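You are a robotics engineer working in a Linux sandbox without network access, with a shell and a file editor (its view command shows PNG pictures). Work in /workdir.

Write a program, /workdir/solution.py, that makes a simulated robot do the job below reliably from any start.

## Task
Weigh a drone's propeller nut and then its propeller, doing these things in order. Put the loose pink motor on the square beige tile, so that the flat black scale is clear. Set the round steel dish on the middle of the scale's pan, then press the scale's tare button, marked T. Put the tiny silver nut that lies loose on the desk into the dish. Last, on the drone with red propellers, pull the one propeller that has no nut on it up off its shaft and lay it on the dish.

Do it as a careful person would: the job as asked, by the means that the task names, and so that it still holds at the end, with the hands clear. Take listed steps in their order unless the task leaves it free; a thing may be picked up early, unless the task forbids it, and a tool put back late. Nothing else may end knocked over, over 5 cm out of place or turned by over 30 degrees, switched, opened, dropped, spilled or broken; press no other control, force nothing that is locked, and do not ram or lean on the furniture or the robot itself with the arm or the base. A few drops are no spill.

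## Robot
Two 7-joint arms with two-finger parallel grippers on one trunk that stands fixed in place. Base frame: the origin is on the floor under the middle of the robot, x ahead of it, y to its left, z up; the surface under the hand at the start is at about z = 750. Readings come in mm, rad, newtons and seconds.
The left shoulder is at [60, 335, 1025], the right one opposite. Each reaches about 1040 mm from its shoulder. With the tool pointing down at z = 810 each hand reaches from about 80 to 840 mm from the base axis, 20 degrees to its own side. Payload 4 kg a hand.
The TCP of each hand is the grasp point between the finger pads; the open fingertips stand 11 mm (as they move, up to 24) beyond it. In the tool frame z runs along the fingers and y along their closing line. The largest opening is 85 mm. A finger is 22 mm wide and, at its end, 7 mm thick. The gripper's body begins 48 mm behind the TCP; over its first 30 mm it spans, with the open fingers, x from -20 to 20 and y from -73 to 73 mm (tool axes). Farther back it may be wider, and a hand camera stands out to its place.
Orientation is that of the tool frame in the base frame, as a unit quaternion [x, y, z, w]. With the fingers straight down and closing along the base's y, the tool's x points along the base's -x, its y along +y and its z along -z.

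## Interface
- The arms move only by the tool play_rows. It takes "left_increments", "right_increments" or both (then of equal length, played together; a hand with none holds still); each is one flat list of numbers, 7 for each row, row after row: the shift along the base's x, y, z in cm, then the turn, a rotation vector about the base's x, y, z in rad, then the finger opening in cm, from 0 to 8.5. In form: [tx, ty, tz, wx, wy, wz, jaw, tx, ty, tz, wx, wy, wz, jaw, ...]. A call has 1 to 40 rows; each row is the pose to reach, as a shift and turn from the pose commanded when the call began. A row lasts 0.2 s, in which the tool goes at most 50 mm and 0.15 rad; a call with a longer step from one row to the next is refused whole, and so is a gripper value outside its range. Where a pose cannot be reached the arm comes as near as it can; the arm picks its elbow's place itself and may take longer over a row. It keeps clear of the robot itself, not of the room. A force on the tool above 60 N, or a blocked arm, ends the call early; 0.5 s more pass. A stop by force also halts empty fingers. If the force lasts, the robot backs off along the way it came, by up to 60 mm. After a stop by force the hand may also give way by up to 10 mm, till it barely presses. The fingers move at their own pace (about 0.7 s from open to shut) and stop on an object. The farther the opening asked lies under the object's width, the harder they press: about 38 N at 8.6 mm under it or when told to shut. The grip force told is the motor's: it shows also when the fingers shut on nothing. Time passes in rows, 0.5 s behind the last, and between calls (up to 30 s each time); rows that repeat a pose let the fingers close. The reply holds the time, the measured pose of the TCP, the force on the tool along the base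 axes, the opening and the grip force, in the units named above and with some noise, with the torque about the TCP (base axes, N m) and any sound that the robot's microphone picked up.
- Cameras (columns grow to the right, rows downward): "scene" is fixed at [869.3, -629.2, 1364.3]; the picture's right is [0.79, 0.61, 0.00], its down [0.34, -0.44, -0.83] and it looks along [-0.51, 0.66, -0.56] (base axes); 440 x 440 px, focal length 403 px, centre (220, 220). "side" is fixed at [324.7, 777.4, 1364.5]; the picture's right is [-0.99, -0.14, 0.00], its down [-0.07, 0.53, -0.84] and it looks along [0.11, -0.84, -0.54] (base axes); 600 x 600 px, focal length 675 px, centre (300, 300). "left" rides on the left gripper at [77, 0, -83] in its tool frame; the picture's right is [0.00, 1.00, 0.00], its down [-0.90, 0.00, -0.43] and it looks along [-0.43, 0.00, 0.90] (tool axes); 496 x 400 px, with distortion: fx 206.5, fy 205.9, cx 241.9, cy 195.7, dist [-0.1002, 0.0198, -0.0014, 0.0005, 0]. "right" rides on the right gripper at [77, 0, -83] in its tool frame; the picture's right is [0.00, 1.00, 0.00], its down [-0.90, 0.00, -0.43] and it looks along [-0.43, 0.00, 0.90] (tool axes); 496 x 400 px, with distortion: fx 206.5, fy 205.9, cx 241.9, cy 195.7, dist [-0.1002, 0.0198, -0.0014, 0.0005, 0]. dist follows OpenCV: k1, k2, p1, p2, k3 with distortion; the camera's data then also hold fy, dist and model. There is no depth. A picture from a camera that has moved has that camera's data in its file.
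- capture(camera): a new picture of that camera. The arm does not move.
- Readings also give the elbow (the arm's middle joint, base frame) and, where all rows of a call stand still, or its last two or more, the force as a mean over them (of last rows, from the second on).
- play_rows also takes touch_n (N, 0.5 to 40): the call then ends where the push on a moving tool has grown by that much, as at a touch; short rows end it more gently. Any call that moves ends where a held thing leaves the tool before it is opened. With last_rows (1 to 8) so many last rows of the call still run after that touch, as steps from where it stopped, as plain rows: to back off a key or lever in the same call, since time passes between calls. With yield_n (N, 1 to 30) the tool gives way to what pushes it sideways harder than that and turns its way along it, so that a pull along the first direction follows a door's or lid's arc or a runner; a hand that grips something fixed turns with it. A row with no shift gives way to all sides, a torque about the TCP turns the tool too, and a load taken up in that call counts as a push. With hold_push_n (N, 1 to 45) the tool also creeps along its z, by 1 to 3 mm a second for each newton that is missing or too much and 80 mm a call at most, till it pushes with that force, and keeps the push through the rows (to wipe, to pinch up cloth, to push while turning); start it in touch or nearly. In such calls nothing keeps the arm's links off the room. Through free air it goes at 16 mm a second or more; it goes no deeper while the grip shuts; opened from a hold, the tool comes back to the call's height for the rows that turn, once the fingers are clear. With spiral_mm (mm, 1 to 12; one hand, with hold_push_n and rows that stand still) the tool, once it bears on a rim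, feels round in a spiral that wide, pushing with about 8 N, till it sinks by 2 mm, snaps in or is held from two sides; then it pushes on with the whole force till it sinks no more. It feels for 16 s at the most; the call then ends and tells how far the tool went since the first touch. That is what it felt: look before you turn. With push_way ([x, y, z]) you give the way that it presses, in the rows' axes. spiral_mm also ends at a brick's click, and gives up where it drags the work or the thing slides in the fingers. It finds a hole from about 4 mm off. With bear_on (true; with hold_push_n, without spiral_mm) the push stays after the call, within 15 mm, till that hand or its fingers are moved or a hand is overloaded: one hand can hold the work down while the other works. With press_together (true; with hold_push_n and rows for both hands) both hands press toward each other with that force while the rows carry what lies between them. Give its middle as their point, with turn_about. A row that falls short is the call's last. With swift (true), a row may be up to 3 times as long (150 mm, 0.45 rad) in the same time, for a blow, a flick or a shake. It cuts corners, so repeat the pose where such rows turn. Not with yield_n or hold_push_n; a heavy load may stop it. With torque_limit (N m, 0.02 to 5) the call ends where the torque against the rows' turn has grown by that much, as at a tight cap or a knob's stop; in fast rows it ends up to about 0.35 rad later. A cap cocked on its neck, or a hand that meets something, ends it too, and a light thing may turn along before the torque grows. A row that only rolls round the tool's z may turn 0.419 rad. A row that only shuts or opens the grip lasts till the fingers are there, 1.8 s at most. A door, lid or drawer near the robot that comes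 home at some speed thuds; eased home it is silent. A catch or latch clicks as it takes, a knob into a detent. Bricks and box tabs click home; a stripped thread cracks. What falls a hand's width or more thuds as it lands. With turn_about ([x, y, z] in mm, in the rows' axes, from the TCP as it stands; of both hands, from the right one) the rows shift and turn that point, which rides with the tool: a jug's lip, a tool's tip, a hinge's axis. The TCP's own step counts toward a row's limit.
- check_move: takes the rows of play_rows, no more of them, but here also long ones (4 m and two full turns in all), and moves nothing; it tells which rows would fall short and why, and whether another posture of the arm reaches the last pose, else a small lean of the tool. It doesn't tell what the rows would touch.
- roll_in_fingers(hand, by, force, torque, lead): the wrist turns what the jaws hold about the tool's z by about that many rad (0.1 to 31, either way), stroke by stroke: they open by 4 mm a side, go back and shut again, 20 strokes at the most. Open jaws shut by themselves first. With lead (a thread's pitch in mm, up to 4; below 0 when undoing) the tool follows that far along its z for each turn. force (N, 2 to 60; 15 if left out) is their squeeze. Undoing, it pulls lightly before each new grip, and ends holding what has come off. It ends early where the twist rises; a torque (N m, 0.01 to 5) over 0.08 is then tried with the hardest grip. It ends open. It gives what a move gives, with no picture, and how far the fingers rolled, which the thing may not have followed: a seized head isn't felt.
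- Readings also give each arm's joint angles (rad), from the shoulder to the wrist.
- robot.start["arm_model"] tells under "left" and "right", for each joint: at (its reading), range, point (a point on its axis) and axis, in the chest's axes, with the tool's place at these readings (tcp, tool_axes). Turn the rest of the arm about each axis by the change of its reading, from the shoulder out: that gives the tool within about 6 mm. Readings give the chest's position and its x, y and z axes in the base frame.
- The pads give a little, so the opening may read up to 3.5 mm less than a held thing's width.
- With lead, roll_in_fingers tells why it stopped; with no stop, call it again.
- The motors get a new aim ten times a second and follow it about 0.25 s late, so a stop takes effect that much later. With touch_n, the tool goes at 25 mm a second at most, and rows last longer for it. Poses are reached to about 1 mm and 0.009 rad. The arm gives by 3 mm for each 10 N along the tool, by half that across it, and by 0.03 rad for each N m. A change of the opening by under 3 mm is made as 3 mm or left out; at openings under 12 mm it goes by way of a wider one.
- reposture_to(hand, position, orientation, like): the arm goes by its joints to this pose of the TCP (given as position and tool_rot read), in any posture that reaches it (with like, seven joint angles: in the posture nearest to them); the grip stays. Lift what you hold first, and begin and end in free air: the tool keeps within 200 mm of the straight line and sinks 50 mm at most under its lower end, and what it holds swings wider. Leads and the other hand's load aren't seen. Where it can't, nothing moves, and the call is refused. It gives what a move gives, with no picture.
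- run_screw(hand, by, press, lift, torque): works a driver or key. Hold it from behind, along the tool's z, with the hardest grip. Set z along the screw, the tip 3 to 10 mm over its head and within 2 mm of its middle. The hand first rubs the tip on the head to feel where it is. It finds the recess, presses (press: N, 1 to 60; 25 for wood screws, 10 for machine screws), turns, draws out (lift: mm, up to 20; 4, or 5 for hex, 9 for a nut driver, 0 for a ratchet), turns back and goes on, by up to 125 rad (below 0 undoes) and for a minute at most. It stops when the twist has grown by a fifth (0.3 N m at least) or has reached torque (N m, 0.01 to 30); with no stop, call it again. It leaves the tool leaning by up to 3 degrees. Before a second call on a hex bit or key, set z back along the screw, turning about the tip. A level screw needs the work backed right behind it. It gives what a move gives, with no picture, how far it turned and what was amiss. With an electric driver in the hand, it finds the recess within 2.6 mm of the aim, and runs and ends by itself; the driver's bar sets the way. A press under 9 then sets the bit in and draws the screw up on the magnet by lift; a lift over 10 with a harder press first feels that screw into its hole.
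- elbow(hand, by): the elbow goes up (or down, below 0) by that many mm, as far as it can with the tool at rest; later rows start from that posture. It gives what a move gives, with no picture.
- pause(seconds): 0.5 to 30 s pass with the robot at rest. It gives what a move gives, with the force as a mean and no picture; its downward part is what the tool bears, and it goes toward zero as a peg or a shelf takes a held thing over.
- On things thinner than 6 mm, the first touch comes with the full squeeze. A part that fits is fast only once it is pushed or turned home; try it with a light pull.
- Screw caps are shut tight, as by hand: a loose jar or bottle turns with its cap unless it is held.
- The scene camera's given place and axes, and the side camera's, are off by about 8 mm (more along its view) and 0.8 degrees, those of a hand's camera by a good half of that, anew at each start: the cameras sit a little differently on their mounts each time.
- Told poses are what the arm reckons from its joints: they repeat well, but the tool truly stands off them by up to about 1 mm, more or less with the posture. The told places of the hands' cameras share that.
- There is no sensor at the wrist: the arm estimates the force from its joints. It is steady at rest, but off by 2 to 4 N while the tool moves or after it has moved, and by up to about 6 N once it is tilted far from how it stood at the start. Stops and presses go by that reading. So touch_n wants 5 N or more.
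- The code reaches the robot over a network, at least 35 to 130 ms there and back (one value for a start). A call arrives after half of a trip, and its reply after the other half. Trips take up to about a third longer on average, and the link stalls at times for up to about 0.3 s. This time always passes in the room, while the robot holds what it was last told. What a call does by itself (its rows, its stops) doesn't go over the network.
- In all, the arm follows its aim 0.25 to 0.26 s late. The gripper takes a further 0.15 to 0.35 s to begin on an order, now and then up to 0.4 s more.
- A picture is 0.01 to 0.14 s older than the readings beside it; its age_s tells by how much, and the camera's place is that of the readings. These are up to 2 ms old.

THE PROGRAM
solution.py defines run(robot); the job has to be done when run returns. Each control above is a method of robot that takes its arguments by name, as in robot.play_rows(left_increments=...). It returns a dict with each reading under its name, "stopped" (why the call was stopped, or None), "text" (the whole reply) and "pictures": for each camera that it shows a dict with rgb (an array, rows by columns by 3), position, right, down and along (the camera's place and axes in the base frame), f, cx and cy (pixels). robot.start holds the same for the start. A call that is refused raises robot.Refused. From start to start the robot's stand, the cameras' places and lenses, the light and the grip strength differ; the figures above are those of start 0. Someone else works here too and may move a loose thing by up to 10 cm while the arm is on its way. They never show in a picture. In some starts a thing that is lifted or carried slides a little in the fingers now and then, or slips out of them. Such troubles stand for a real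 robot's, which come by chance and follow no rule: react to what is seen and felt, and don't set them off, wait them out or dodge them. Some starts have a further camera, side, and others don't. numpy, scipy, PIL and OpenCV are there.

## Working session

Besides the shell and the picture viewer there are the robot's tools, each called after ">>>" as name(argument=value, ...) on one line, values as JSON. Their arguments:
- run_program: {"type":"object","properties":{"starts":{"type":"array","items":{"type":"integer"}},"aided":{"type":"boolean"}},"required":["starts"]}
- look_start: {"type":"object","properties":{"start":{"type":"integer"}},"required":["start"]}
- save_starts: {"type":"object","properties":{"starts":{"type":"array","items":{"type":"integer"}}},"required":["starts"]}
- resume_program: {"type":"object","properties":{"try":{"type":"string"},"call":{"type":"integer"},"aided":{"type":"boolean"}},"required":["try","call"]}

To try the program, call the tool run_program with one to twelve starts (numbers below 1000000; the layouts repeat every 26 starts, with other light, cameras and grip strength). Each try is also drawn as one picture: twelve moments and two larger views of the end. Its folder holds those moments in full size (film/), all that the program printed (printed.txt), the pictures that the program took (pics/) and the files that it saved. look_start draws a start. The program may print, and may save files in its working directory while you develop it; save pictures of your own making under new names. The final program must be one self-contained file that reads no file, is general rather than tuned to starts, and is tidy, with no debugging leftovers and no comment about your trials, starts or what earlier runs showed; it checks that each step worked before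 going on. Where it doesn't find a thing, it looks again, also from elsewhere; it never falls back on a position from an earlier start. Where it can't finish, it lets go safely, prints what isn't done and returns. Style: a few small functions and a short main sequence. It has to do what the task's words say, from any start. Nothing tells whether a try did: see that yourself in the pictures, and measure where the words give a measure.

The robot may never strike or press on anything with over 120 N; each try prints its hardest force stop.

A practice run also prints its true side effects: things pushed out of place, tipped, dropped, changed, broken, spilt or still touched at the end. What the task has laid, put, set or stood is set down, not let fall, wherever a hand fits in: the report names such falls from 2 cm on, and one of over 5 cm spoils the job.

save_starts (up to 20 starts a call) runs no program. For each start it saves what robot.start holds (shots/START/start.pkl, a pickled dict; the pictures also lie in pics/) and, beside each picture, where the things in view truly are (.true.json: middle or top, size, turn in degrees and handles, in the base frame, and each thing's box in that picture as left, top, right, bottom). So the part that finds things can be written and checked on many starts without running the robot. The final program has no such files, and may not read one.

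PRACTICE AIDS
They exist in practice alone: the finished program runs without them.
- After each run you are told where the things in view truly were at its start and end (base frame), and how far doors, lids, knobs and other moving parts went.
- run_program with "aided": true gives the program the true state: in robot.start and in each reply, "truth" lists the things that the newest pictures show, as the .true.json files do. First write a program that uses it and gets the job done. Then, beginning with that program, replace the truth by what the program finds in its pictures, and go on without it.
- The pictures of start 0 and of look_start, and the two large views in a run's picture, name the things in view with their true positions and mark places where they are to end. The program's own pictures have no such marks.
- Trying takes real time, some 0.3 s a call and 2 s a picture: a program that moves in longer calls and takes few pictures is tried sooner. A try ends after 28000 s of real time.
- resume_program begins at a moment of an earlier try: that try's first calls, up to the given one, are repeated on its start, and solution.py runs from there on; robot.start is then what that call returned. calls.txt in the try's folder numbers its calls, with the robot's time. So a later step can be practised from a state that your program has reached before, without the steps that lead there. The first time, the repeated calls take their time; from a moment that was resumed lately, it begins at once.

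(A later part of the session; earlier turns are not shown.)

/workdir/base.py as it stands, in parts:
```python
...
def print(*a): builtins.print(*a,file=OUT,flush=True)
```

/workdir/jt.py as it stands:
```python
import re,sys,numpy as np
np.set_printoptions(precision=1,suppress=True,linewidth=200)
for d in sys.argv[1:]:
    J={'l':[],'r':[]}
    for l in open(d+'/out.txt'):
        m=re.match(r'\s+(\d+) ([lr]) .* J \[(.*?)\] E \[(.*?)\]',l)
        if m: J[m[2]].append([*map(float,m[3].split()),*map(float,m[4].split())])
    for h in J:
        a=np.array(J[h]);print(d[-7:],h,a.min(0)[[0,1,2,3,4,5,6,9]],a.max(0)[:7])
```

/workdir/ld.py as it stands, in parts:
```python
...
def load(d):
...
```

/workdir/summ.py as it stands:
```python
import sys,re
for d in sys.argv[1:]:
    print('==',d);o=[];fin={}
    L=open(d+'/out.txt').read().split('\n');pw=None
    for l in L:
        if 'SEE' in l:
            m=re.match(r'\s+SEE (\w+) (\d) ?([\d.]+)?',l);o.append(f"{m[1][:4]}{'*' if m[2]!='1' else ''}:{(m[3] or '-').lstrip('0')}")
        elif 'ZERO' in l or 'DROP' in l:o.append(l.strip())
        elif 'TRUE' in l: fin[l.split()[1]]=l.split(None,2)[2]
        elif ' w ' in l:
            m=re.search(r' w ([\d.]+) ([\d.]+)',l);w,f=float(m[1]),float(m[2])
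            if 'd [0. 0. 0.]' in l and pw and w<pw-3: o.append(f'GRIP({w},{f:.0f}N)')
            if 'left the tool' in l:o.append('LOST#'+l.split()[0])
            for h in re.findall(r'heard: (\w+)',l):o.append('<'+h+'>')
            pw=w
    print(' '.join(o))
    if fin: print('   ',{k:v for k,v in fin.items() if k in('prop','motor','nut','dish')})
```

>>> run_program(starts=[31,36,37,38,28,29], aided=true)

```text
start 31: the program ran to its end; ended at 331 s after 156 calls; force stops 0; side effects: none; picture: runs/026_start31/film.png
truly, at the start (base frame, mm): spare 2306 motor middle [390.0, 100.0, 774.0], turned -90.0 degrees; ceramic charging tile top [750.0, 40.0, 756.0], turned -90.0 degrees; parts dish middle [380.0, 290.0, 762.0], turned -90.0 degrees; kitchen scale pan top [398.0, 100.0, 768.0], turned -90.0 degrees; kitchen scale tare button middle [294.0, 45.0, 769.0], slid to -0.0 (shut 0.0, open 2.0); propeller nut middle [410.0, -50.0, 754.0], turned -90.0 degrees; nut dish top [380.0, 290.0, 757.0], turned -90.0 degrees; red drone nose starboard motor middle [365.0, -191.0, 776.0], turned to 0.0 degrees (shut 0.0, open 360.0); propeller nut middle [497.0, -213.0, 794.0], turned -90.0 degrees; red nose starboard propeller middle [358.0, -200.0, 786.0], turned -90.0 degrees; red tail starboard propeller middle [494.0, -201.0, 786.0], turned -90.0 degrees; red drone nose strap tab middle [427.0, -253.0, 796.0], turned to -0.0 degrees (shut 0.0, open 70.0); tied strap bundle middle [481.0, -153.0, 770.0], turned -88.0 degrees; red drone tail starboard motor middle [497.0, -213.0, 776.0], turned to -0.3 degrees (shut 0.0, open 360.0); yellow battery middle [545.0, 200.0, 768.0], turned -90.0 degrees; battery checker middle [565.0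, 300.0, 766.0], turned 0.0 degrees
truly, at the end (base frame, mm): spare 2306 motor middle [750.0, 30.0, 762.0], turned 0.0 degrees; ceramic charging tile top [750.0, 40.0, 756.0], turned -90.0 degrees; parts dish middle [399.0, 103.0, 780.0], turned -89.0 degrees; kitchen scale pan top [398.0, 100.0, 768.0], turned -90.0 degrees; kitchen scale tare button middle [294.0, 45.0, 769.0], slid to -0.0 (shut 0.0, open 2.0); propeller nut middle [399.0, 103.0, 779.0], turned -90.0 degrees; nut dish top [399.0, 103.0, 775.0], turned -89.0 degrees; red drone nose starboard motor middle [364.0, -191.0, 776.0], turned to -4.0 degrees (shut 0.0, open 360.0); propeller nut middle [373.0, -424.0, 795.0], turned -91.0 degrees; amber nose starboard propeller middle [378.0, -412.0, 788.0], turned -91.0 degrees; propeller nut middle [469.0, -390.0, 793.0], turned -89.0 degrees; propeller nut middle [336.0, -369.0, 793.0], turned -88.0 degrees; amber drone nose strap tab middle [434.0, -507.0, 810.0], turned to -0.0 degrees (shut 0.0, open 70.0); red drone tail strap tab middle [457.0, -334.0, 797.0], turned to -0.0 degrees (shut 0.0, open 70.0); red tail port propeller middle [464.0, -378.0, 786.0], turned -89.0 degrees; red nose port propeller middle [341.0, -381.0, 785.0], turned -88.0 degrees
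truly, parts that move: kitchen scale tare button slides from 0 (shut) to 2 (open) mm: -0 at the start, -0 to 1.6 on the way, -0 at the end; red drone nose starboard motor turns from 0 (shut) to 360 (open) degrees: 0 at the start, -4 to 0 on the way, -4 at the end; red drone nose strap tab turns from 0 (shut) to 70 (open) degrees: -0 at the start, -0 to -0 on the way, -0 at the end; red drone tail starboard motor turns from 0 (shut) to 360 (open) degrees: -0.3 at the start, -0.3 to 1 on the way, 0.3 at the end; amber drone nose strap tab turns from 0 (shut) to 70 (open) degrees: -0 at the start, -0 to -0 on the way, -0 at the end; red drone tail strap tab turns from 0 (shut) to 70 (open) degrees: -0 at the start, -0 to -0 on the way, -0 at the end; spare 2306 motor bell turns from 0 (shut) to 360 (open) degrees: 0 at the start, -0.4 to 0 on the way, -0.4 at the end; charger stop button slides from 0 (shut) to 2 (open) mm: -0 at the start, -0 to -0 on the way, -0 at the end

start 36: the program ran to its end; ended at 402 s after 193 calls; force stops 0; side effects: none; picture: runs/026_start36/film.png
truly, at the start (base frame, mm): spare 2306 motor middle [440.0, 50.0, 774.0], turned -90.0 degrees; ceramic charging tile top [800.0, -10.0, 756.0], turned -90.0 degrees; parts dish middle [430.0, 240.0, 762.0], turned -90.0 degrees; kitchen scale pan top [448.0, 50.0, 768.0], turned -90.0 degrees; kitchen scale tare button middle [344.0, -5.0, 769.0], slid to -0.0 (shut 0.0, open 2.0); propeller nut middle [460.0, -100.0, 754.0], turned -90.0 degrees; nut dish top [430.0, 240.0, 757.0], turned -90.0 degrees; red drone nose starboard motor middle [415.0, -241.0, 776.0], turned to 0.0 degrees (shut 0.0, open 360.0); propeller nut middle [547.0, -263.0, 794.0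], turned -90.0 degrees; red drone nose strap tab middle [476.0, -303.0, 796.0], turned to -0.0 degrees (shut 0.0, open 70.0); red tail starboard propeller middle [544.0, -251.0, 786.0], turned -90.0 degrees; red nose starboard propeller middle [408.0, -250.0, 786.0], turned -90.0 degrees; red drone tail starboard motor middle [547.0, -263.0, 776.0], turned to -0.3 degrees (shut 0.0, open 360.0); red drone nose battery strap middle [472.0, -328.0, 790.0], slid to -0.0 (shut -3.0, open 3.0); tied strap bundle middle [531.0, -203.0, 770.0], turned -88.0 degrees; red drone power socket middle [565.0, -351.0, 807.0], turned to 8.0 degrees (shut -15.0, open 45.0)
truly, at the end (base frame, mm): spare 2306 motor middle [809.0, -9.0, 762.0], turned 102.0 degrees; ceramic charging tile top [800.0, -10.0, 756.0], turned -90.0 degrees; parts dish middle [449.0, 53.0, 780.0], turned -87.0 degrees; kitchen scale pan top [448.0, 50.0, 768.0], turned -90.0 degrees; kitchen scale tare button middle [344.0, -5.0, 769.0], slid to -0.0 (shut 0.0, open 2.0); propeller nut middle [450.0, 54.0, 779.0], turned -90.0 degrees; nut dish top [449.0, 53.0, 775.0], turned -87.0 degrees; red drone nose starboard motor middle [415.0, -240.0, 776.0], turned to -1.3 degrees (shut 0.0, open 360.0); propeller nut middle [385.0, -418.0, 793.0], turned -90.0 degrees; red nose port propeller middle [389.0, -430.0, 786.0], turned -90.0 degrees; propeller nut middle [423.0, -474.0, 795.0], turned -90.0 degrees; amber nose starboard propeller middle [427.0, -462.0, 788.0], turned -90.0 degrees; red drone nose port motor middle [385.0, -418.0, 775.0], turned to 0.3 degrees (shut 0.0, open 360.0); red drone tail strap tab middle [507.0, -384.0, 797.0], turned to -0.0 degrees (shut 0.0, open 70.0); red drone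 nose battery strap middle [472.0, -327.0, 790.0], slid to -0.0 (shut -3.0, open 3.0); red drone nose strap tab middle [476.0, -302.0, 796.0], turned to -0.0 degrees (shut 0.0, open 70.0)
truly, parts that move: kitchen scale tare button slides from 0 (shut) to 2 (open) mm: -0 at the start, -0 to 1.6 on the way, -0 at the end; red drone nose starboard motor turns from 0 (shut) to 360 (open) degrees: 0 at the start, -2.4 to 0 on the way, -1.3 at the end; red drone nose strap tab turns from 0 (shut) to 70 (open) degrees: -0 at the start, -0 to -0 on the way, -0 at the end; red drone tail starboard motor turns from 0 (shut) to 360 (open) degrees: -0.3 at the start, -0.3 to 0.7 on the way, -0.3 at the end; red drone nose battery strap slides from -3 (shut) to 3 (open) mm: -0 at the start, -0 to -0 on the way, -0 at the end; red drone power socket turns from -15 (shut) to 45 (open) degrees: 8 at the start, 8 to 8 on the way, 8 at the end; red drone nose port motor turns from 0 (shut) to 360 (open) degrees: 0.3 at the start, 0.3 to 0.3 on the way, 0.3 at the end; red drone tail strap tab turns from 0 (shut) to 70 (open) degrees: -0 at the start, -0 to -0 on the way, -0 at the end

start 37: the program ran to its end; ended at 435 s after 203 calls; force stops 0; side effects: none; picture: runs/026_start37/film.png
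truly, at the start (base frame, mm): spare 2306 motor middle [390.0, 100.0, 774.0], turned -90.0 degrees; ceramic charging tile top [750.0, 40.0, 756.0], turned -90.0 degrees; parts dish middle [380.0, 290.0, 762.0], turned -90.0 degrees; kitchen scale pan top [398.0, 100.0, 768.0], turned -90.0 degrees; kitchen scale tare button middle [294.0, 45.0, 769.0], slid to -0.0 (shut 0.0, open 2.0); propeller nut middle [410.0, -50.0, 754.0], turned -90.0 degrees; nut dish top [380.0, 290.0, 757.0], turned -90.0 degrees; red drone nose starboard motor middle [365.0, -191.0, 776.0], turned to 0.0 degrees (shut 0.0, open 360.0); propeller nut middle [497.0, -213.0, 794.0], turned -90.0 degrees; red tail starboard propeller middle [494.0, -201.0, 786.0], turned -90.0 degrees; red drone power socket middle [515.0, -301.0, 807.0], turned to 8.0 degrees (shut -15.0, open 45.0); red drone tail starboard motor middle [497.0, -213.0, 776.0], turned to -0.3 degrees (shut 0.0, open 360.0); red drone nose strap tab middle [427.0, -253.0, 796.0], turned to -0.0 degrees (shut 0.0, open 70.0); yellow battery middle [545.0, 200.0, 768.0], turned -90.0 degrees; battery checker middle [565.0, 300.0, 766.0], turned 0.0 degrees; tied strap bundle middle [481.0, -153.0, 770.0], turned -88.0 degrees
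truly, at the end (base frame, mm): spare 2306 motor middle [745.0, 32.0, 762.0], turned -27.0 degrees; ceramic charging tile top [750.0, 40.0, 756.0], turned -90.0 degrees; parts dish middle [399.0, 103.0, 780.0], turned -88.0 degrees; kitchen scale pan top [398.0, 100.0, 768.0], turned -90.0 degrees; kitchen scale tare button middle [294.0, 45.0, 769.0], slid to -0.0 (shut 0.0, open 2.0); propeller nut middle [398.0, 103.0, 779.0], turned -88.0 degrees; nut dish top [399.0, 103.0, 775.0], turned -88.0 degrees; red drone nose starboard motor middle [363.0, -191.0, 776.0], turned to -6.0 degrees (shut 0.0, open 360.0); propeller nut middle [373.0, -424.0, 795.0], turned -90.0 degrees; amber nose starboard propeller middle [377.0, -412.0, 788.0], turned -90.0 degrees; propeller nut middle [469.0, -389.0, 793.0], turned -89.0 degrees; amber drone nose strap tab middle [434.0, -507.0, 810.0], turned to -0.0 degrees (shut 0.0, open 70.0); propeller nut middle [336.0, -369.0, 793.0], turned -88.0 degrees; red drone tail strap tab middle [457.0, -333.0, 797.0], turned to -0.0 degrees (shut 0.0, open 70.0); red tail port propeller middle [464.0, -377.0, 785.0], turned -89.0 degrees; red nose port propeller middle [340.0, -380.0, 785.0], turned -88.0 degrees
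truly, parts that move: kitchen scale tare button slides from 0 (shut) to 2 (open) mm: -0 at the start, -0 to 1.6 on the way, -0 at the end; red drone nose starboard motor turns from 0 (shut) to 360 (open) degrees: 0 at the start, -6 to 0 on the way, -6 at the end; red drone power socket turns from -15 (shut) to 45 (open) degrees: 8 at the start, 8 to 8 on the way, 8 at the end; red drone tail starboard motor turns from 0 (shut) to 360 (open) degrees: -0.3 at the start, -0.3 to 0.6 on the way, 0.6 at the end; red drone nose strap tab turns from 0 (shut) to 70 (open) degrees: -0 at the start, -0 to -0 on the way, -0 at the end; amber drone nose strap tab turns from 0 (shut) to 70 (open) degrees: -0 at the start, -0 to -0 on the way, -0 at the end; red drone tail strap tab turns from 0 (shut) to 70 (open) degrees: -0 at the start, -0 to -0 on the way, -0 at the end; spare 2306 motor bell turns from 0 (shut) to 360 (open) degrees: 0 at the start, -0.3 to 36.6 on the way, 36 at the end

start 38: the program ran to its end; ended at 337 s after 156 calls; force stops 0; side effects: none; picture: runs/026_start38/film.png
truly, at the start (base frame, mm): spare 2306 motor middle [390.0, 50.0, 774.0], turned -90.0 degrees; ceramic charging tile top [750.0, -10.0, 756.0], turned -90.0 degrees; parts dish middle [380.0, 240.0, 762.0], turned -90.0 degrees; kitchen scale pan top [398.0, 50.0, 768.0], turned -90.0 degrees; kitchen scale tare button middle [294.0, -5.0, 769.0], slid to -0.0 (shut 0.0, open 2.0); propeller nut middle [410.0, -100.0, 754.0], turned -90.0 degrees; nut dish top [380.0, 240.0, 757.0], turned -90.0 degrees; red drone nose starboard motor middle [365.0, -241.0, 776.0], turned to 0.0 degrees (shut 0.0, open 360.0); propeller nut middle [497.0, -263.0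, 794.0], turned -90.0 degrees; red drone nose strap tab middle [426.0, -303.0, 796.0], turned to -0.0 degrees (shut 0.0, open 70.0); red drone power socket middle [515.0, -351.0, 807.0], turned to 8.0 degrees (shut -15.0, open 45.0); red tail starboard propeller middle [494.0, -251.0, 786.0], turned -90.0 degrees; red drone nose battery strap middle [422.0, -328.0, 790.0], slid to -0.0 (shut -3.0, open 3.0); red drone tail battery strap middle [461.0, -360.0, 792.0], slid to -0.0 (shut -3.0, open 3.0); red drone tail strap tab middle [457.0, -385.0, 797.0], turned to -0.0 degrees (shut 0.0, open 70.0); red drone tail starboard motor middle [497.0, -263.0, 776.0], turned to -0.3 degrees (shut 0.0, open 360.0)
truly, at the end (base frame, mm): spare 2306 motor middle [750.0, -18.0, 762.0], turned 0.0 degrees; ceramic charging tile top [750.0, -10.0, 756.0], turned -90.0 degrees; parts dish middle [399.0, 53.0, 780.0], turned -89.0 degrees; kitchen scale pan top [398.0, 50.0, 768.0], turned -90.0 degrees; kitchen scale tare button middle [294.0, -5.0, 769.0], slid to -0.0 (shut 0.0, open 2.0); propeller nut middle [399.0, 54.0, 779.0], turned -90.0 degrees; nut dish top [399.0, 53.0, 775.0], turned -89.0 degrees; red drone nose starboard motor middle [365.0, -241.0, 776.0], turned to 2.8 degrees (shut 0.0, open 360.0); red drone tail strap tab middle [457.0, -385.0, 797.0], turned to -0.0 degrees (shut 0.0, open 70.0); propeller nut middle [335.0, -418.0, 793.0], turned -89.0 degrees; propeller nut middle [373.0, -474.0, 795.0], turned -90.0 degrees; red drone tail battery strap middle [461.0, -359.0, 792.0], slid to 0.0 (shut -3.0, open 3.0); propeller nut middle [467.0, -440.0, 793.0], turned -90.0 degrees; red drone nose battery strap middle [422.0, -327.0, 790.0], slid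 to -0.0 (shut -3.0, open 3.0); red nose port propeller middle [339.0, -430.0, 786.0], turned -89.0 degrees; amber nose starboard propeller middle [377.0, -462.0, 788.0], turned -90.0 degrees
truly, parts that move: kitchen scale tare button slides from 0 (shut) to 2 (open) mm: -0 at the start, -0 to 1.6 on the way, -0 at the end; red drone nose starboard motor turns from 0 (shut) to 360 (open) degrees: 0 at the start, -0.3 to 2.8 on the way, 2.8 at the end; red drone nose strap tab turns from 0 (shut) to 70 (open) degrees: -0 at the start, -0 to -0 on the way, -0 at the end; red drone power socket turns from -15 (shut) to 45 (open) degrees: 8 at the start, 8 to 8 on the way, 8 at the end; red drone nose battery strap slides from -3 (shut) to 3 (open) mm: -0 at the start, -0 to -0 on the way, -0 at the end; red drone tail battery strap slides from -3 (shut) to 3 (open) mm: -0 at the start, -0 to -0 on the way, 0 at the end; red drone tail strap tab turns from 0 (shut) to 70 (open) degrees: -0 at the start, -0 to -0 on the way, -0 at the end; red drone tail starboard motor turns from 0 (shut) to 360 (open) degrees: -0.3 at the start, -0.3 to 0.9 on the way, -0.3 at the end

start 28: the program ran to its end; ended at 461 s after 218 calls; force stops 0; side effects: none; picture: runs/026_start28/film.png
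truly, at the start (base frame, mm): spare 2306 motor middle [390.0, 100.0, 774.0], turned -90.0 degrees; ceramic charging tile top [750.0, 40.0, 756.0], turned -90.0 degrees; parts dish middle [380.0, 290.0, 762.0], turned -90.0 degrees; kitchen scale pan top [398.0, 100.0, 768.0], turned -90.0 degrees; kitchen scale tare button middle [294.0, 45.0, 769.0], slid to -0.0 (shut 0.0, open 2.0); propeller nut middle [410.0, -50.0, 754.0], turned -90.0 degrees; nut dish top [380.0, 290.0, 757.0], turned -90.0 degrees; red drone nose starboard motor middle [365.0, -191.0, 776.0], turned to 0.0 degrees (shut 0.0, open 360.0); yellow battery middle [545.0, 200.0, 768.0], turned -90.0 degrees; spare 2306 motor bell middle [398.0, 100.0, 787.0], turned to 0.0 degrees (shut 0.0, open 360.0); yellow battery red lead middle [551.0, 99.0, 762.0]; battery checker middle [565.0, 300.0, 766.0], turned 0.0 degrees; yellow battery black lead middle [543.0, 99.0, 758.0]; blue battery middle [635.0, 200.0, 766.0], turned -90.0 degrees; red drone power socket middle [515.0, -301.0, 807.0], turned to 8.0 degrees (shut -15.0, open 45.0); propeller nut middle [497.0, -213.0, 794.0], turned -90.0 degrees
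truly, at the end (base frame, mm): spare 2306 motor middle [748.0, 31.0, 762.0], turned 1.0 degrees; ceramic charging tile top [750.0, 40.0, 756.0], turned -90.0 degrees; parts dish middle [399.0, 103.0, 780.0], turned -87.0 degrees; kitchen scale pan top [398.0, 100.0, 768.0], turned -90.0 degrees; kitchen scale tare button middle [294.0, 45.0, 769.0], slid to -0.0 (shut 0.0, open 2.0); propeller nut middle [398.0, 103.0, 779.0], turned -62.0 degrees; nut dish top [399.0, 103.0, 775.0], turned -87.0 degrees; red drone nose starboard motor middle [365.0, -190.0, 776.0], turned to -0.8 degrees (shut 0.0, open 360.0); propeller nut middle [373.0, -424.0, 795.0], turned -90.0 degrees; amber nose starboard propeller middle [377.0, -412.0, 788.0], turned -90.0 degrees; propeller nut middle [467.0, -389.0, 793.0], turned -90.0 degrees; amber drone nose strap tab middle [434.0, -507.0, 810.0], turned to -0.0 degrees (shut 0.0, open 70.0); propeller nut middle [335.0, -368.0, 793.0], turned -90.0 degrees; red drone tail strap tab middle [456.0, -334.0, 797.0], turned to -0.0 degrees (shut 0.0, open 70.0); red tail port propeller middle [463.0, -377.0, 786.0], turned -90.0 degrees; red nose port propeller middle [339.0, -379.0, 785.0], turned -90.0 degrees
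truly, parts that move: kitchen scale tare button slides from 0 (shut) to 2 (open) mm: -0 at the start, -0 to 1.6 on the way, -0 at the end; red drone nose starboard motor turns from 0 (shut) to 360 (open) degrees: 0 at the start, -0.9 to 5 on the way, -0.8 at the end; spare 2306 motor bell turns from 0 (shut) to 360 (open) degrees: 0 at the start, -1.1 to 0 on the way, -1.1 at the end; red drone power socket turns from -15 (shut) to 45 (open) degrees: 8 at the start, 8 to 8 on the way, 8 at the end; amber drone nose strap tab turns from 0 (shut) to 70 (open) degrees: -0 at the start, -0 to -0 on the way, -0 at the end; red drone tail strap tab turns from 0 (shut) to 70 (open) degrees: -0 at the start, -0 to -0 on the way, -0 at the end; charger stop button slides from 0 (shut) to 2 (open) mm: -0 at the start, -0 to -0 on the way, -0 at the end; charger start button slides from 0 (shut) to 2 (open) mm: -0 at the start, -0 to -0 on the way, -0 at the end

start 29: the program ran to its end; ended at 336 s after 155 calls; force stops 0; side effects: none; picture: runs/026_start29/film.png
truly, at the start (base frame, mm): spare 2306 motor middle [390.0, 50.0, 774.0], turned -90.0 degrees; ceramic charging tile top [750.0, -10.0, 756.0], turned -90.0 degrees; parts dish middle [380.0, 240.0, 762.0], turned -90.0 degrees; kitchen scale pan top [398.0, 50.0, 768.0], turned -90.0 degrees; kitchen scale tare button middle [294.0, -5.0, 769.0], slid to -0.0 (shut 0.0, open 2.0); propeller nut middle [410.0, -100.0, 754.0], turned -90.0 degrees; nut dish top [380.0, 240.0, 757.0], turned -90.0 degrees; red drone nose starboard motor middle [365.0, -241.0, 776.0], turned to 0.0 degrees (shut 0.0, open 360.0); propeller nut middle [497.0, -263.0, 794.0], turned -90.0 degrees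; red drone nose strap tab middle [426.0, -303.0, 796.0], turned to -0.0 degrees (shut 0.0, open 70.0); red drone power socket middle [515.0, -351.0, 807.0], turned to 8.0 degrees (shut -15.0, open 45.0); red tail starboard propeller middle [494.0, -251.0, 786.0], turned -90.0 degrees; red drone nose battery strap middle [422.0, -328.0, 790.0], slid to -0.0 (shut -3.0, open 3.0); red drone tail starboard motor middle [497.0, -263.0, 776.0], turned to -0.3 degrees (shut 0.0, open 360.0); red drone tail battery strap middle [461.0, -360.0, 792.0], slid to -0.0 (shut -3.0, open 3.0); red drone power wires middle [504.0, -356.0, 788.0], turned to -0.0 degrees (shut -10.0, open 10.0)
truly, at the end (base frame, mm): spare 2306 motor middle [751.0, -18.0, 762.0], turned 0.0 degrees; ceramic charging tile top [750.0, -10.0, 756.0], turned -90.0 degrees; parts dish middle [400.0, 50.0, 780.0], turned -88.0 degrees; kitchen scale pan top [398.0, 50.0, 768.0], turned -90.0 degrees; kitchen scale tare button middle [294.0, -5.0, 769.0], slid to -0.0 (shut 0.0, open 2.0); propeller nut middle [401.0, 51.0, 779.0], turned -89.0 degrees; nut dish top [400.0, 50.0, 775.0], turned -88.0 degrees; red drone nose starboard motor middle [365.0, -241.0, 776.0], turned to -3.4 degrees (shut 0.0, open 360.0); red drone tail strap tab middle [457.0, -384.0, 797.0], turned to -0.0 degrees (shut 0.0, open 70.0); propeller nut middle [336.0, -419.0, 793.0], turned -89.0 degrees; propeller nut middle [373.0, -474.0, 795.0], turned -91.0 degrees; red drone tail battery strap middle [461.0, -359.0, 792.0], slid to -0.0 (shut -3.0, open 3.0); propeller nut middle [469.0, -440.0, 793.0], turned -90.0 degrees; red drone nose battery strap middle [422.0, -327.0, 790.0], slid to -0.0 (shut -3.0, open 3.0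); red nose port propeller middle [340.0, -430.0, 785.0], turned -89.0 degrees; amber nose starboard propeller middle [377.0, -462.0, 788.0], turned -91.0 degrees
truly, parts that move: kitchen scale tare button slides from 0 (shut) to 2 (open) mm: -0 at the start, -0 to 1.5 on the way, -0 at the end; red drone nose starboard motor turns from 0 (shut) to 360 (open) degrees: 0 at the start, -3.4 to 0.5 on the way, -3.4 at the end; red drone nose strap tab turns from 0 (shut) to 70 (open) degrees: -0 at the start, -0 to -0 on the way, -0 at the end; red drone power socket turns from -15 (shut) to 45 (open) degrees: 8 at the start, 8 to 8 on the way, 8 at the end; red drone nose battery strap slides from -3 (shut) to 3 (open) mm: -0 at the start, -0 to -0 on the way, -0 at the end; red drone tail starboard motor turns from 0 (shut) to 360 (open) degrees: -0.3 at the start, -0.3 to 1.1 on the way, 0.5 at the end; red drone tail battery strap slides from -3 (shut) to 3 (open) mm: -0 at the start, -0 to -0 on the way, -0 at the end; red drone power wires turns from -10 (shut) to 10 (open) degrees: -0 at the start, -0 to -0 on the way, -0 at the end
```

```bash
cd /workdir && python summ.py runs/026_*; grep -h "CHECK\|out of reach" runs/026_*/out.txt | cut -c1-200 | sort | uniq -c; python jt.py runs/026_* | grep " l "; grep -v "TRUE tile" runs/026_start31/out.txt | sed -n 33,52p | cut -c1-170
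```

```text
== runs/026_start28
tile*:.87 tile:.85 moto*:1.01 moto:1.05 moto:.87 GRIP(28.9,23N) tile:.84 moto:1.03 scal*:.94 scal:1.09 dish*:.96 dish:.97 dish:.74 GRIP(6.1,23N) LOST#58 scal:1.32 dish:.97 dish:.75 GRIP(6.5,24N) LOST#78 scal:1.25 dish:.97 dish:.75 GRIP(6.1,23N) LOST#99 scal:1.25 dish:.97 dish:.98 dish:.76 GRIP(6.1,23N) scal:1.13 dish:.99 scal:.86 <click> scal:1.13 ZERO True dish:.98 nut*:.80 nut:.86 nut:.75 GRIP(9.5,15N) dish:.98 nut:.78 dish:.98 prop*:.70 prop:.97 prop:.87 GRIP(13.6,12N) <pop> dish:.94 prop:1.07
    {'motor': '[748.0, 31.0, 762.0] 1.0 0', 'dish': '[399.0, 103.0, 780.0] -87.0 0', 'nut': '[398.0, 103.0, 779.0] -62.0 0', 'prop': '[388.0, 94.0, 794.0] -89.0 1'}
== runs/026_start29
tile*:.81 tile:.89 moto*:.98 moto:1.03 moto:.88 GRIP(28.7,30N) tile:.87 moto:.81 scal*:1.03 scal:1.37 dish*:.96 dish:.99 dish:.75 GRIP(5.9,33N) scal:1.45 dish:.98 scal:1.30 <click> scal:1.45 ZERO True dish:.99 nut*:.83 nut:.85 nut:.78 GRIP(9.6,22N) dish:.99 nut:.81 dish:.99 prop*:.56 prop:.99 prop:.87 GRIP(13.5,12N) <pop> dish:.94 prop:1.05
    {'motor': '[751.0, -18.0, 762.0] 0.0 0', 'dish': '[400.0, 50.0, 780.0] -88.0 0', 'nut': '[401.0, 51.0, 779.0] -89.0 0', 'prop': '[392.0, 41.0, 793.0] -90.0 0'}
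== runs/026_start31
tile*:.88 tile:.85 moto*:1.01 moto:1.05 moto:.91 GRIP(28.8,27N) tile:.81 moto:1.02 scal*:.98 scal:1.18 dish*:.97 dish:.98 dish:.74 GRIP(5.9,26N) scal:1.14 dish:.99 scal:1.08 <click> scal:1.13 ZERO True dish:.96 nut*:.79 nut:.85 nut:.78 GRIP(9.5,19N) dish:.98 nut:.80 dish:.97 prop*:.82 prop:1.03 prop:.86 GRIP(13.7,17N) <pop> dish:.93 prop:1.07
    {'motor': '[750.0, 30.0, 762.0] 0.0 0', 'dish': '[399.0, 103.0, 780.0] -89.0 0', 'nut': '[399.0, 103.0, 779.0] -90.0 0', 'prop': '[388.0, 94.0, 794.0] -88.0 1'}
== runs/026_start36
tile*:.89 tile:.88 moto*:.94 moto:1.09 moto:- tile:.85 moto:.93 moto:1.04 moto:.82 GRIP(28.3,31N) LOST#48 tile:.88 moto:1.09 moto:1.09 moto:.92 GRIP(28.3,31N) tile:.75 moto:.96 scal*:.98 scal:1.26 dish*:.96 dish:.97 dish:.75 GRIP(5.5,33N) scal:1.25 dish:.99 scal:1.29 <click> scal:1.25 ZERO True dish:.99 nut*:.81 nut:.84 nut:.77 GRIP(9.7,23N) dish:.99 nut:.77 dish:.99 prop*:.61 prop:.99 prop:.79 GRIP(13.6,14N) <pop> dish:.92 prop:1.09
    {'motor': '[809.0, -9.0, 762.0] 102.0 0', 'dish': '[449.0, 53.0, 780.0] -87.0 0', 'nut': '[450.0, 54.0, 779.0] -90.0 0', 'prop': '[443.0, 46.0, 793.0] -90.0 0'}
== runs/026_start37
tile*:.85 tile:.84 moto*:1.03 moto:1.04 moto:- tile:.85 moto:.91 moto:1.01 moto:.84 GRIP(28.5,27N) LOST#48 tile:.86 moto:1.04 moto:.89 GRIP(28.5,26N) tile:.86 moto:.95 scal*:.82 scal:.96 dish*:.97 dish:.98 dish:.73 GRIP(5.9,25N) scal:.82 dish:.99 scal:.86 scal:1.06 ZERO False scal:.85 ZERO False <click> scal:.94 ZERO True dish:.98 nut*:.81 nut:.85 nut:.77 GRIP(9.8,21N) dish:.98 nut:.81 dish:.98 prop*:.75 prop:1.00 prop:.76 GRIP(13.7,15N) <pop> dish:.92 prop:1.10
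    {'motor': '[745.0, 32.0, 762.0] -27.0 0', 'dish': '[399.0, 103.0, 780.0] -88.0 0', 'nut': '[398.0, 103.0, 779.0] -88.0 0', 'prop': '[392.0, 95.0, 793.0] -89.0 0'}
== runs/026_start38
tile*:.83 tile:.89 moto*:1.02 moto:1.07 moto:.93 GRIP(28.8,27N) tile:.89 moto:1.02 scal*:.98 scal:1.43 dish*:.96 dish:.99 dish:.72 GRIP(5.9,32N) scal:1.17 dish:.99 scal:1.27 <click> scal:1.45 ZERO True dish:.99 nut*:.81 nut:.83 nut:.77 GRIP(9.7,22N) dish:.98 nut:.77 dish:.98 prop*:.58 prop:1.00 prop:.81 GRIP(13.6,13N) <pop> dish:.93 prop:1.08
    {'motor': '[750.0, -18.0, 762.0] 0.0 0', 'dish': '[399.0, 53.0, 780.0] -89.0 0', 'nut': '[399.0, 54.0, 779.0] -90.0 0', 'prop': '[392.0, 45.0, 793.0] -89.0 0'}
      1   110 l 233.9 [295.1, 43.2, 928.9] d [   0.6   -0.2 -132.1] w 0.0 22.0 Fz 0.7 J [ 3.1 -0.8  1.6  2.   0.8  1.3 -1.4] E [ 357.  342. 1323.] left hand out of reach, approached as far as the arm can: row
      1   111 l 234.9 [297.2, 42.6, 925.8] d [  -1.5    0.4 -144.9] w 0.0 21.7 Fz 1.0 J [ 3.1 -0.8  1.6  2.   0.9  1.3 -1.4] E [ 362.  342. 1318.] left hand out of reach, approached as far as the arm can: row
      1   112 l 235.7 [296.9, 42.6, 922.0] d [  -3.6    1.  -118.8] w 0.0 22.4 Fz 1.0 J [ 3.1 -0.8  1.6  2.   0.9  1.3 -1.4] E [ 363.  343. 1317.] left hand out of reach, approached as far as the arm can: row
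      1   117 l 254.3 [293.4, 44.0, 915.6] d [   0.3    1.1 -108.5] w 0.0 19.4 Fz 1.3 J [ 3.1 -0.7  1.7  2.   0.8  1.2 -1.4] E [ 335.  334. 1344.] left hand out of reach, approached as far as the arm can: row
      1   118 l 255.1 [293.4, 44.0, 915.6] d [   0.2    1.1 -131.6] w 0.0 19.6 Fz 1.4 J [ 3.1 -0.7  1.7  2.   0.8  1.2 -1.4] E [ 335.  334. 1344.] left hand out of reach, approached as far as the arm can: row
      1   119 l 255.8 [293.4, 44.0, 915.6] d [   0.2    1.1 -108.6] w 0.0 19.6 Fz 1.4 J [ 3.1 -0.7  1.7  2.   0.8  1.2 -1.4] E [ 335.  334. 1344.] left hand out of reach, approached as far as the arm can: row
     97   CHECK every row is in reach
      1   CHECK left hand would fall short: row 4, 5, 6, 7, 8 (row 4: joint 1, 4 at its end (1 is at the shoulder); short by 9.0 mm and 0.07 rad; no clear posture rea
      1   CHECK left hand would fall short: row 5, 6, 7, 8 (row 5: joint 1, 4 at its end (1 is at the shoulder); short by 17.0 mm and 0.122 rad; no clear posture reac
start28 l [  -0.8   -0.9   -0.8    0.5   -1.1    0.4   -1.1 1257. ] [2.4 1.  2.3 2.4 0.6 2.  2.6]
start29 l [  -0.7   -0.8   -0.7    0.5   -0.8    0.4   -1.  1237. ] [2.9 1.  2.6 2.4 0.5 2.  2.6]
start31 l [  -1.1   -0.6   -1.2    0.5   -1.1    0.4   -1.  1259. ] [1.8 1.  1.4 2.4 0.6 2.  2.6]
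start36 l [  -0.5   -0.9   -0.5    0.6   -1.1    0.4   -0.8 1194. ] [2.2 1.1 1.3 2.3 0.8 2.  2.7]
start37 l [   0.9   -1.5    0.1    0.6   -0.1    0.5   -1.8 1046. ] [3.1 0.6 2.3 2.4 1.5 2.1 2.3]
start38 l [  -0.6   -1.    -0.6    0.5   -0.6    0.5   -1.1 1236. ] [2.8 1.  2.2 2.4 0.9 2.  2.7]
  CHECK every row is in reach
  CHECK every row is in reach
  25 l 46.8 [402.4, 108.9, 917.2] d [ 67.3 -14.5  -2.7] w 60.5 0.1 Fz -4.1 J [-0.4  0.6 -1.   1.9  0.   0.8  1.5] E [ 279.  443. 1366.]
  26 l 51.3 [401.4, 109.1, 824.7] d [ -0.5   0.7 -92. ] w 60.5 0.0 Fz -2.5 J [-0.3  0.8 -0.8  2.   0.1  0.6  1.5] E [ 340.  437. 1320.]
  look 8 [386.8  82.3 936.5]
  SEE motor 1 0.91 [398.   99.5 789. ] 0 
  28 l 57.6 [402.0, 109.8, 789.6] d [  0.5   0.5 -61.5] w 60.5 0.6 Fz -0.9 J [-0.3  0.9 -0.8  2.   0.2  0.5  1.5] E [ 362.  433. 1299.] stopped in row 26 (left hand): the
  29 l 58.4 [401.2, 109.9, 800.0] d [-0.1  0.1 11. ] w 60.5 0.1 Fz -4.1 J [-0.3  0.8 -0.8  2.   0.2  0.5  1.5] E [ 355.  435. 1306.]
  30 l 60.7 [401.5, 109.9, 800.3] d [0. 0. 0.] w 28.8 27.4 Fz -4.0 J [-0.3  0.8 -0.8  2.   0.2  0.5  1.5] E [ 355.  435. 1306.]
      TRUE motor [389.0, 100.0, 774.0] -90.0 0
  31 l 61.9 [402.4, 109.9, 815.3] d [ 0.1  0.1 14.9] w 28.8 26.9 Fz -4.6 J [-0.3  0.8 -0.8  2.   0.2  0.6  1.5] E [ 347.  440. 1313.]
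      TRUE motor [390.0, 100.0, 789.0] -90.0 0
  32 l 65.5 [739.3, 40.8, 815.6] d [337.  -69.   -0.1] w 28.8 27.6 Fz -2.0 J [ 0.5  0.9  0.2  1.3 -0.2  0.5  0.1] E [ 360.  169. 1272.]
      TRUE motor [750.0, 30.0, 788.0] 0.0 0
  33 l 70.6 [739.2, 40.6, 789.1] d [  0.    0.  -49.3] w 28.8 26.9 Fz -0.2 J [ 0.5  1.   0.2  1.3 -0.3  0.4  0.1] E [ 369.  167. 1259.] stopped in row 23 (left hand): the
      TRUE motor [750.0, 30.0, 762.0] -1.0 0
  34 l 72.3 [739.3, 40.8, 789.1] d [  0.1   0.2 -22.8] w 28.8 27.4 Fz -0.1 J [ 0.5  1.   0.2  1.3 -0.2  0.4  0.1] E [ 369.  167. 1259.] stopped in row 6 (left hand): the 
      TRUE motor [750.0, 30.0, 762.0] 0.0 0
  35 l 74.1 [739.1, 40.8, 789.0] d [0. 0. 0.] w 60.5 0.1 Fz -1.1 J [ 0.5  1.   0.2  1.3 -0.3  0.4  0.1] E [ 369.  165. 1259.]
  36 l 75.7 [738.8, 41.0, 848.5] d [ 0.  0. 60.] w 60.5 0.0 Fz -2.6 J [ 0.5  0.9  0.2  1.3 -0.2  0.5  0.1] E [ 348.  172. 1288.]
```

```bash
cd /workdir && js(){ grep " l [0-9]" $1/out.txt | sed -E 's/ d \[[^]]*\]//; s/ w .*Fz [^ ]*//; s/stopped.*/STOP/; s/left hand out.*/SHORT/' | cut -c1-120; }; js runs/026_start37 | awk 'NR<12 || NR%3==0' | head -40; echo; js runs/026_start29 | awk 'NR<6 || NR%2==0' | head -30;  python - <<'EOF'
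import pickle,numpy as np
A=np.array([[pickle.load(open(f'shots/{i}/start.pkl','rb'))[h+'_joint angles'] for h in('left','right')] for i in range(30)])
print(A.min(0).round(1),A.max(0).round(1))
s=pickle.load(open(f'shots/0/start.pkl','rb'));print(s['arm_model']['right'])
EOF
```

```text
  3 l 6.3 [466.4, 279.4, 1009.1] J [ 2.4 -0.7  1.6  1.7  0.7  1.5  2.3] E [ 265.  521. 1339.]
  4 l 7.8 [476.7, 149.8, 1013.1] J [ 2.9 -0.9  1.8  1.3  0.6  1.8  2.2] E [ 372.  405. 1297.]
  6 l 10.1 [423.0, 266.6, 982.4] J [ 1.9 -0.6  1.4  2.1  0.6  0.9  1.7] E [ 138.  552. 1374.]
  8 l 12.8 [570.5, 156.5, 1061.4] J [ 3.  -1.   2.2  0.6  0.3  2.1  1.3] E [ 408.  349. 1261.]
  10 l 15.6 [394.8, 196.6, 972.8] J [ 2.9 -0.2  2.3  2.   0.5  0.9  0.2] E [ 127.  332. 1440.]
  12 l 17.9 [639.6, 64.2, 991.7] J [ 3.  -0.6  2.2  1.5  0.8  0.8 -0.7] E [ 311.  343. 1363.]
  14 l 20.4 [365.8, 171.3, 983.3] J [ 2.2 -0.1  1.7  2.1  0.2  0.9 -0.3] E [  98.  358. 1443.]
  16 l 24.5 [608.3, 49.0, 980.6] J [ 3.  -0.6  2.2  1.6  0.9  0.8 -0.8] E [ 307.  341. 1365.]
  17 l 25.6 [609.7, 49.6, 971.9] J [ 3.  -0.6  2.2  1.6  0.9  0.8 -0.8] E [ 309.  341. 1364.]
  19 l 36.6 [332.3, 124.6, 974.9] J [ 2.6 -0.3  1.8  2.   0.4  1.  -0.7] E [ 166.  372. 1430.]
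  20 l 39.6 [331.3, 124.1, 918.8] J [ 2.8 -0.4  1.9  2.1  0.5  0.9 -0.9] E [ 210.  364. 1417.]
  25 l 46.6 [401.8, 110.2, 915.8] J [ 2.5 -1.1  1.5  1.9  0.8  1.1  0.7] E [ 370.  550. 1206.]
  29 l 54.2 [401.3, 108.6, 886.1] J [ 2.5 -1.2  1.5  2.   0.9  1.   0.7] E [ 376.  548. 1198.]
  33 l 61.5 [332.2, 124.0, 973.4] J [ 2.7 -0.3  1.8  2.   0.4  1.  -0.7] E [ 159.  368. 1432.]
  37 l 73.0 [240.6, 130.7, 902.6] J [ 2.8 -0.2  1.8  2.4  0.4  0.7 -0.9] E [ 139.  343. 1438.]
  45 l 89.7 [310.0, 115.8, 789.7] J [ 2.5 -1.2  1.8  2.3  1.2  0.7  0.4] E [ 385.  536. 1194.] STOP
  48 l 94.2 [310.6, 116.5, 816.6] J [ 2.5 -1.1  1.7  2.3  1.1  0.7  0.4] E [ 374.  546. 1204.] STOP
  51 l 98.9 [310.3, 116.7, 971.5] J [ 2.4 -1.   1.3  2.1  0.7  1.1  0.6] E [ 314.  564. 1265.]
  55 l 108.3 [240.8, 131.1, 920.1] J [ 2.6 -0.2  1.7  2.3  0.3  0.8 -0.8] E [ 117.  349. 1441.]
  63 l 125.5 [306.0, 115.5, 789.8] J [ 2.5 -1.2  1.8  2.3  1.3  0.7  0.3] E [ 390.  543. 1176.] STOP
  66 l 129.7 [306.2, 115.1, 815.1] J [ 2.5 -1.2  1.7  2.3  1.2  0.8  0.4] E [ 380.  546. 1193.]
  69 l 140.8 [738.4, 42.9, 788.7] J [ 3.1 -1.2  2.1  1.3  1.5  0.8 -0.9] E [ 453.  346. 1174.] STOP
  72 l 145.6 [737.2, 42.8, 970.0] J [ 3.1 -1.   1.9  1.1  1.2  1.1 -0.7] E [ 417.  349. 1248.]
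  77 l 156.1 [266.8, 117.8, 972.7] J [ 2.4 -0.4  1.1  2.3  0.8  1.  -1.5] E [ 186.  428. 1414.]
  81 l 168.8 [313.0, 313.3, 973.6] J [ 2.  -0.9  1.   2.2  0.8  1.5 -1. ] E [ 215.  627. 1279.]
  88 l 180.8 [391.7, 353.2, 836.8] J [ 1.9 -1.4  1.4  2.1  1.1  1.4 -0.7] E [ 221.  714. 1083.]
  92 l 191.3 [388.3, 331.5, 782.8] J [ 2.  -1.5  1.5  2.1  1.2  1.3 -0.8] E [ 238.  711. 1047.]
  95 l 200.9 [405.6, 142.4, 801.1] J [ 2.5 -1.4  1.5  2.1  1.3  1.1 -1.3] E [ 396.  572. 1102.] STOP
  98 l 205.4 [408.5, 164.9, 855.6] J [ 2.4 -1.3  1.4  2.1  1.1  1.2 -1.2] E [ 374.  587. 1139.]
  101 l 211.8 [267.4, 117.4, 913.9] J [ 2.8 -0.5  1.4  2.4  1.1  1.  -1.8] E [ 262.  392. 1389.]
  106 l 221.5 [332.1, 124.8, 939.6] J [ 2.7 -0.8  1.4  2.1  0.9  1.3 -1.3] E [ 339.  439. 1321.]
  110 l 233.9 [295.1, 43.2, 928.9] J [ 3.1 -0.8  1.6  2.   0.8  1.3 -1.4] E [ 357.  342. 1323.] SHORT
  113 l 239.6 [268.0, 116.3, 920.9] J [ 2.8 -0.6  1.3  2.4  1.1  1.  -1.8] E [ 265.  398. 1386.]
  117 l 254.3 [293.4, 44.0, 915.6] J [ 3.1 -0.7  1.7  2.   0.8  1.2 -1.4] E [ 335.  334. 1344.] SHORT
  120 l 259.7 [267.3, 117.6, 914.5] J [ 2.7 -0.4  1.4  2.4  1.   0.8 -1.6] E [ 202.  383. 1418.]
  124 l 280.0 [293.6, 44.7, 792.8] J [ 0.9  0.6  0.1  2.1 -0.1  0.5 -0.4] E [ 195.  151. 1381.] heard: click STOP
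  127 l 286.0 [267.4, 116.9, 913.7] J [ 1.1  0.   0.1  2.4  0.4  0.5 -1. ] E [  68.  326. 1445.]
  201 l 430.5 [400.0, 400.2, 1024.6] J [ 1.8 -0.7  1.4  1.8  0.7  1.5  0.5] E [ 142.  579. 1354.]

  2 l 5.0 [527.7, 128.7, 1025.3] J [ 0.   0.6 -0.7  1.2  0.3  1.4  2.5] E [ 287.  326. 1379.]
  3 l 6.4 [476.1, 150.2, 1013.1] J [-0.   0.6 -0.7  1.2  0.2  1.6  2.5] E [ 309.  338. 1364.]
  5 l 8.8 [425.0, 266.5, 982.9] J [-0.7  0.1 -0.7  2.  -0.3  0.8  2.6] E [  92.  364. 1443.]
  7 l 11.6 [569.4, 155.6, 1060.4] J [ 0.1  0.9 -0.4  0.5 -0.1  2.   1.4] E [ 392.  316. 1283.]
  9 l 14.6 [394.0, 197.1, 973.7] J [ 0.5  0.1 -0.1  2.   0.3  0.9  0.3] E [ 108.  310. 1442.]
  11 l 16.9 [639.8, 63.8, 991.0] J [ 0.5  0.5  0.   1.5  0.1  0.7 -0.1] E [ 247.  241. 1391.]
  15 l 23.8 [610.0, -1.7, 980.8] J [ 0.6  0.5  0.   1.5  0.2  0.7 -0.4] E [ 241.  211. 1386.]
  18 l 36.5 [332.3, 69.5, 974.7] J [ 0.7  0.2 -0.1  1.9  0.1  1.  -0.5] E [ 123.  282. 1438.]
  24 l 46.7 [402.1, 60.3, 904.5] J [-0.2  0.6 -0.7  1.9 -0.2  0.8  1.6] E [ 286.  375. 1377.]
  27 l 57.2 [402.0, 60.4, 789.9] J [-0.1  0.8 -0.6  2.  -0.1  0.5  1.6] E [ 365.  368. 1312.] STOP
  29 l 60.5 [401.5, 60.4, 800.3] J [-0.1  0.8 -0.7  2.  -0.1  0.5  1.6] E [ 358.  369. 1320.]
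  31 l 65.5 [739.2, -7.0, 815.2] J [ 0.7  1.   0.4  1.2 -0.5  0.5  0.2] E [ 342.  115. 1252.]
  33 l 72.7 [739.9, -6.7, 788.7] J [ 0.7  1.   0.4  1.2 -0.5  0.5  0.2] E [ 351.  112. 1237.] STOP
  35 l 75.9 [739.3, -6.5, 848.4] J [ 0.7  1.   0.4  1.2 -0.4  0.6  0.1] E [ 333.  120. 1266.]
  37 l 79.0 [612.8, -0.4, 971.7] J [ 0.9  0.6  0.5  1.5 -0.3  0.7  0. ] E [ 208.  151. 1375.]
  41 l 88.9 [267.3, 65.8, 973.0] J [ 1.7 -0.   0.5  2.2  0.4  0.7 -1. ] E [  67.  337. 1446.]
  44 l 101.3 [267.3, 65.4, 973.5] J [ 1.7 -0.   0.6  2.2  0.3  0.8 -1. ] E [  67.  336. 1446.]
  46 l 106.8 [317.0, 262.3, 904.6] J [ 2.1 -0.2  1.8  2.4  0.3  0.7 -0.2] E [ 105.  382. 1440.]
  52 l 115.6 [392.7, 303.3, 836.9] J [ 2.1 -0.8  2.1  2.1  0.4  0.7 -0.1] E [ 228.  560. 1335.]
  55 l 124.1 [388.1, 282.2, 781.3] J [ 2.3 -0.8  2.3  2.2  0.5  0.5 -0.2] E [ 278.  549. 1310.]
  57 l 128.4 [388.2, 282.7, 826.7] J [ 2.2 -0.8  2.1  2.2  0.4  0.6 -0.1] E [ 244.  546. 1336.]
  59 l 135.2 [406.5, 90.7, 803.4] J [ 2.9 -0.8  2.3  2.1  0.4  0.4 -0.5] E [ 345.  393. 1328.] STOP
  61 l 138.6 [406.3, 91.2, 801.3] J [ 2.9 -0.8  2.3  2.1  0.4  0.4 -0.5] E [ 347.  393. 1327.]
  63 l 141.8 [410.3, 113.1, 972.0] J [ 2.5 -0.5  2.   1.9  0.2  0.9 -0.4] E [ 235.  431. 1394.]
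  65 l 146.7 [269.8, 66.2, 913.8] J [ 2.3  0.3  1.5  2.3 -0.3  0.5 -0.2] E [ -20.  217. 1422.]
  68 l 155.3 [335.2, 72.8, 922.4] J [ 1.7  0.5  1.2  2.  -0.5  0.9  0.2] E [  51.  138. 1399.]
  71 l 160.1 [270.6, 65.0, 938.4] J [ 2.4  0.2  1.5  2.3 -0.1  0.6 -0.5] E [  -8.  254. 1433.]
  74 l 174.1 [293.4, -4.5, 807.7] J [ 1.5  0.7  0.8  2.  -0.7  0.8  0.1] E [  82.   55. 1342.]
  76 l 178.2 [293.7, -4.8, 806.6] J [ 1.5  0.7  0.8  2.  -0.8  0.8  0.1] E [  81.   53. 1341.]
  78 l 183.4 [267.6, 66.4, 914.1] J [ 2.3  0.3  1.4  2.3 -0.2  0.5 -0.4] E [  -5.  234. 1429.]
[[-0.5  0.2 -1.   1.2  0.1  1.2  2.4]
 [-0.8  0.3 -1.5  1.3  0.2  1.3  2.3]] [[ 0.2  0.6 -0.4  1.6  0.5  1.5  2.8]
 [ 0.1  0.7 -0.6  1.6  0.7  1.6  2.7]]
{'at': [-0.56618, 0.3721, -1.26659, 1.56765, 0.35675, 1.46259, 2.42391], 'range': [[-3.05433, 3.05433], [-2.19911, 2.19911], [-3.05433, 3.05433], [0.03491, 2.53073], [-3.05433, 3.05433], [-2.04204, 2.04204], [-3.05433, 3.05433]], 'point': [[60.0, -330.0, -128.4], [57.1, -334.5, 0.0], [118.3, -381.0, 196.0], [179.1, -417.3, 394.2], [331.3, -276.2, 374.3], [410.4, -206.7, 363.0], [410.6, -206.4, 195.6]], 'axis': [[0.0, 0.0, 1.0], [0.5364, 0.844, 0.0], [-0.3069, 0.195, -0.9315], [-0.5894, 0.7296, 0.3469], [-0.7482, -0.6549, 0.1061], [-0.6587, 0.7524, -0.0004], [-0.0018, -0.001, 1.0]], 'slides': [False, False, False, False, False, False, False], 'tcp': [410.8, -206.2, 53.5], 'tool_axes': [[-1.0, -0.0013, -0.0018], [-0.0013, 1.0, 0.001], [0.0018, 0.001, -1.0]]}
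```

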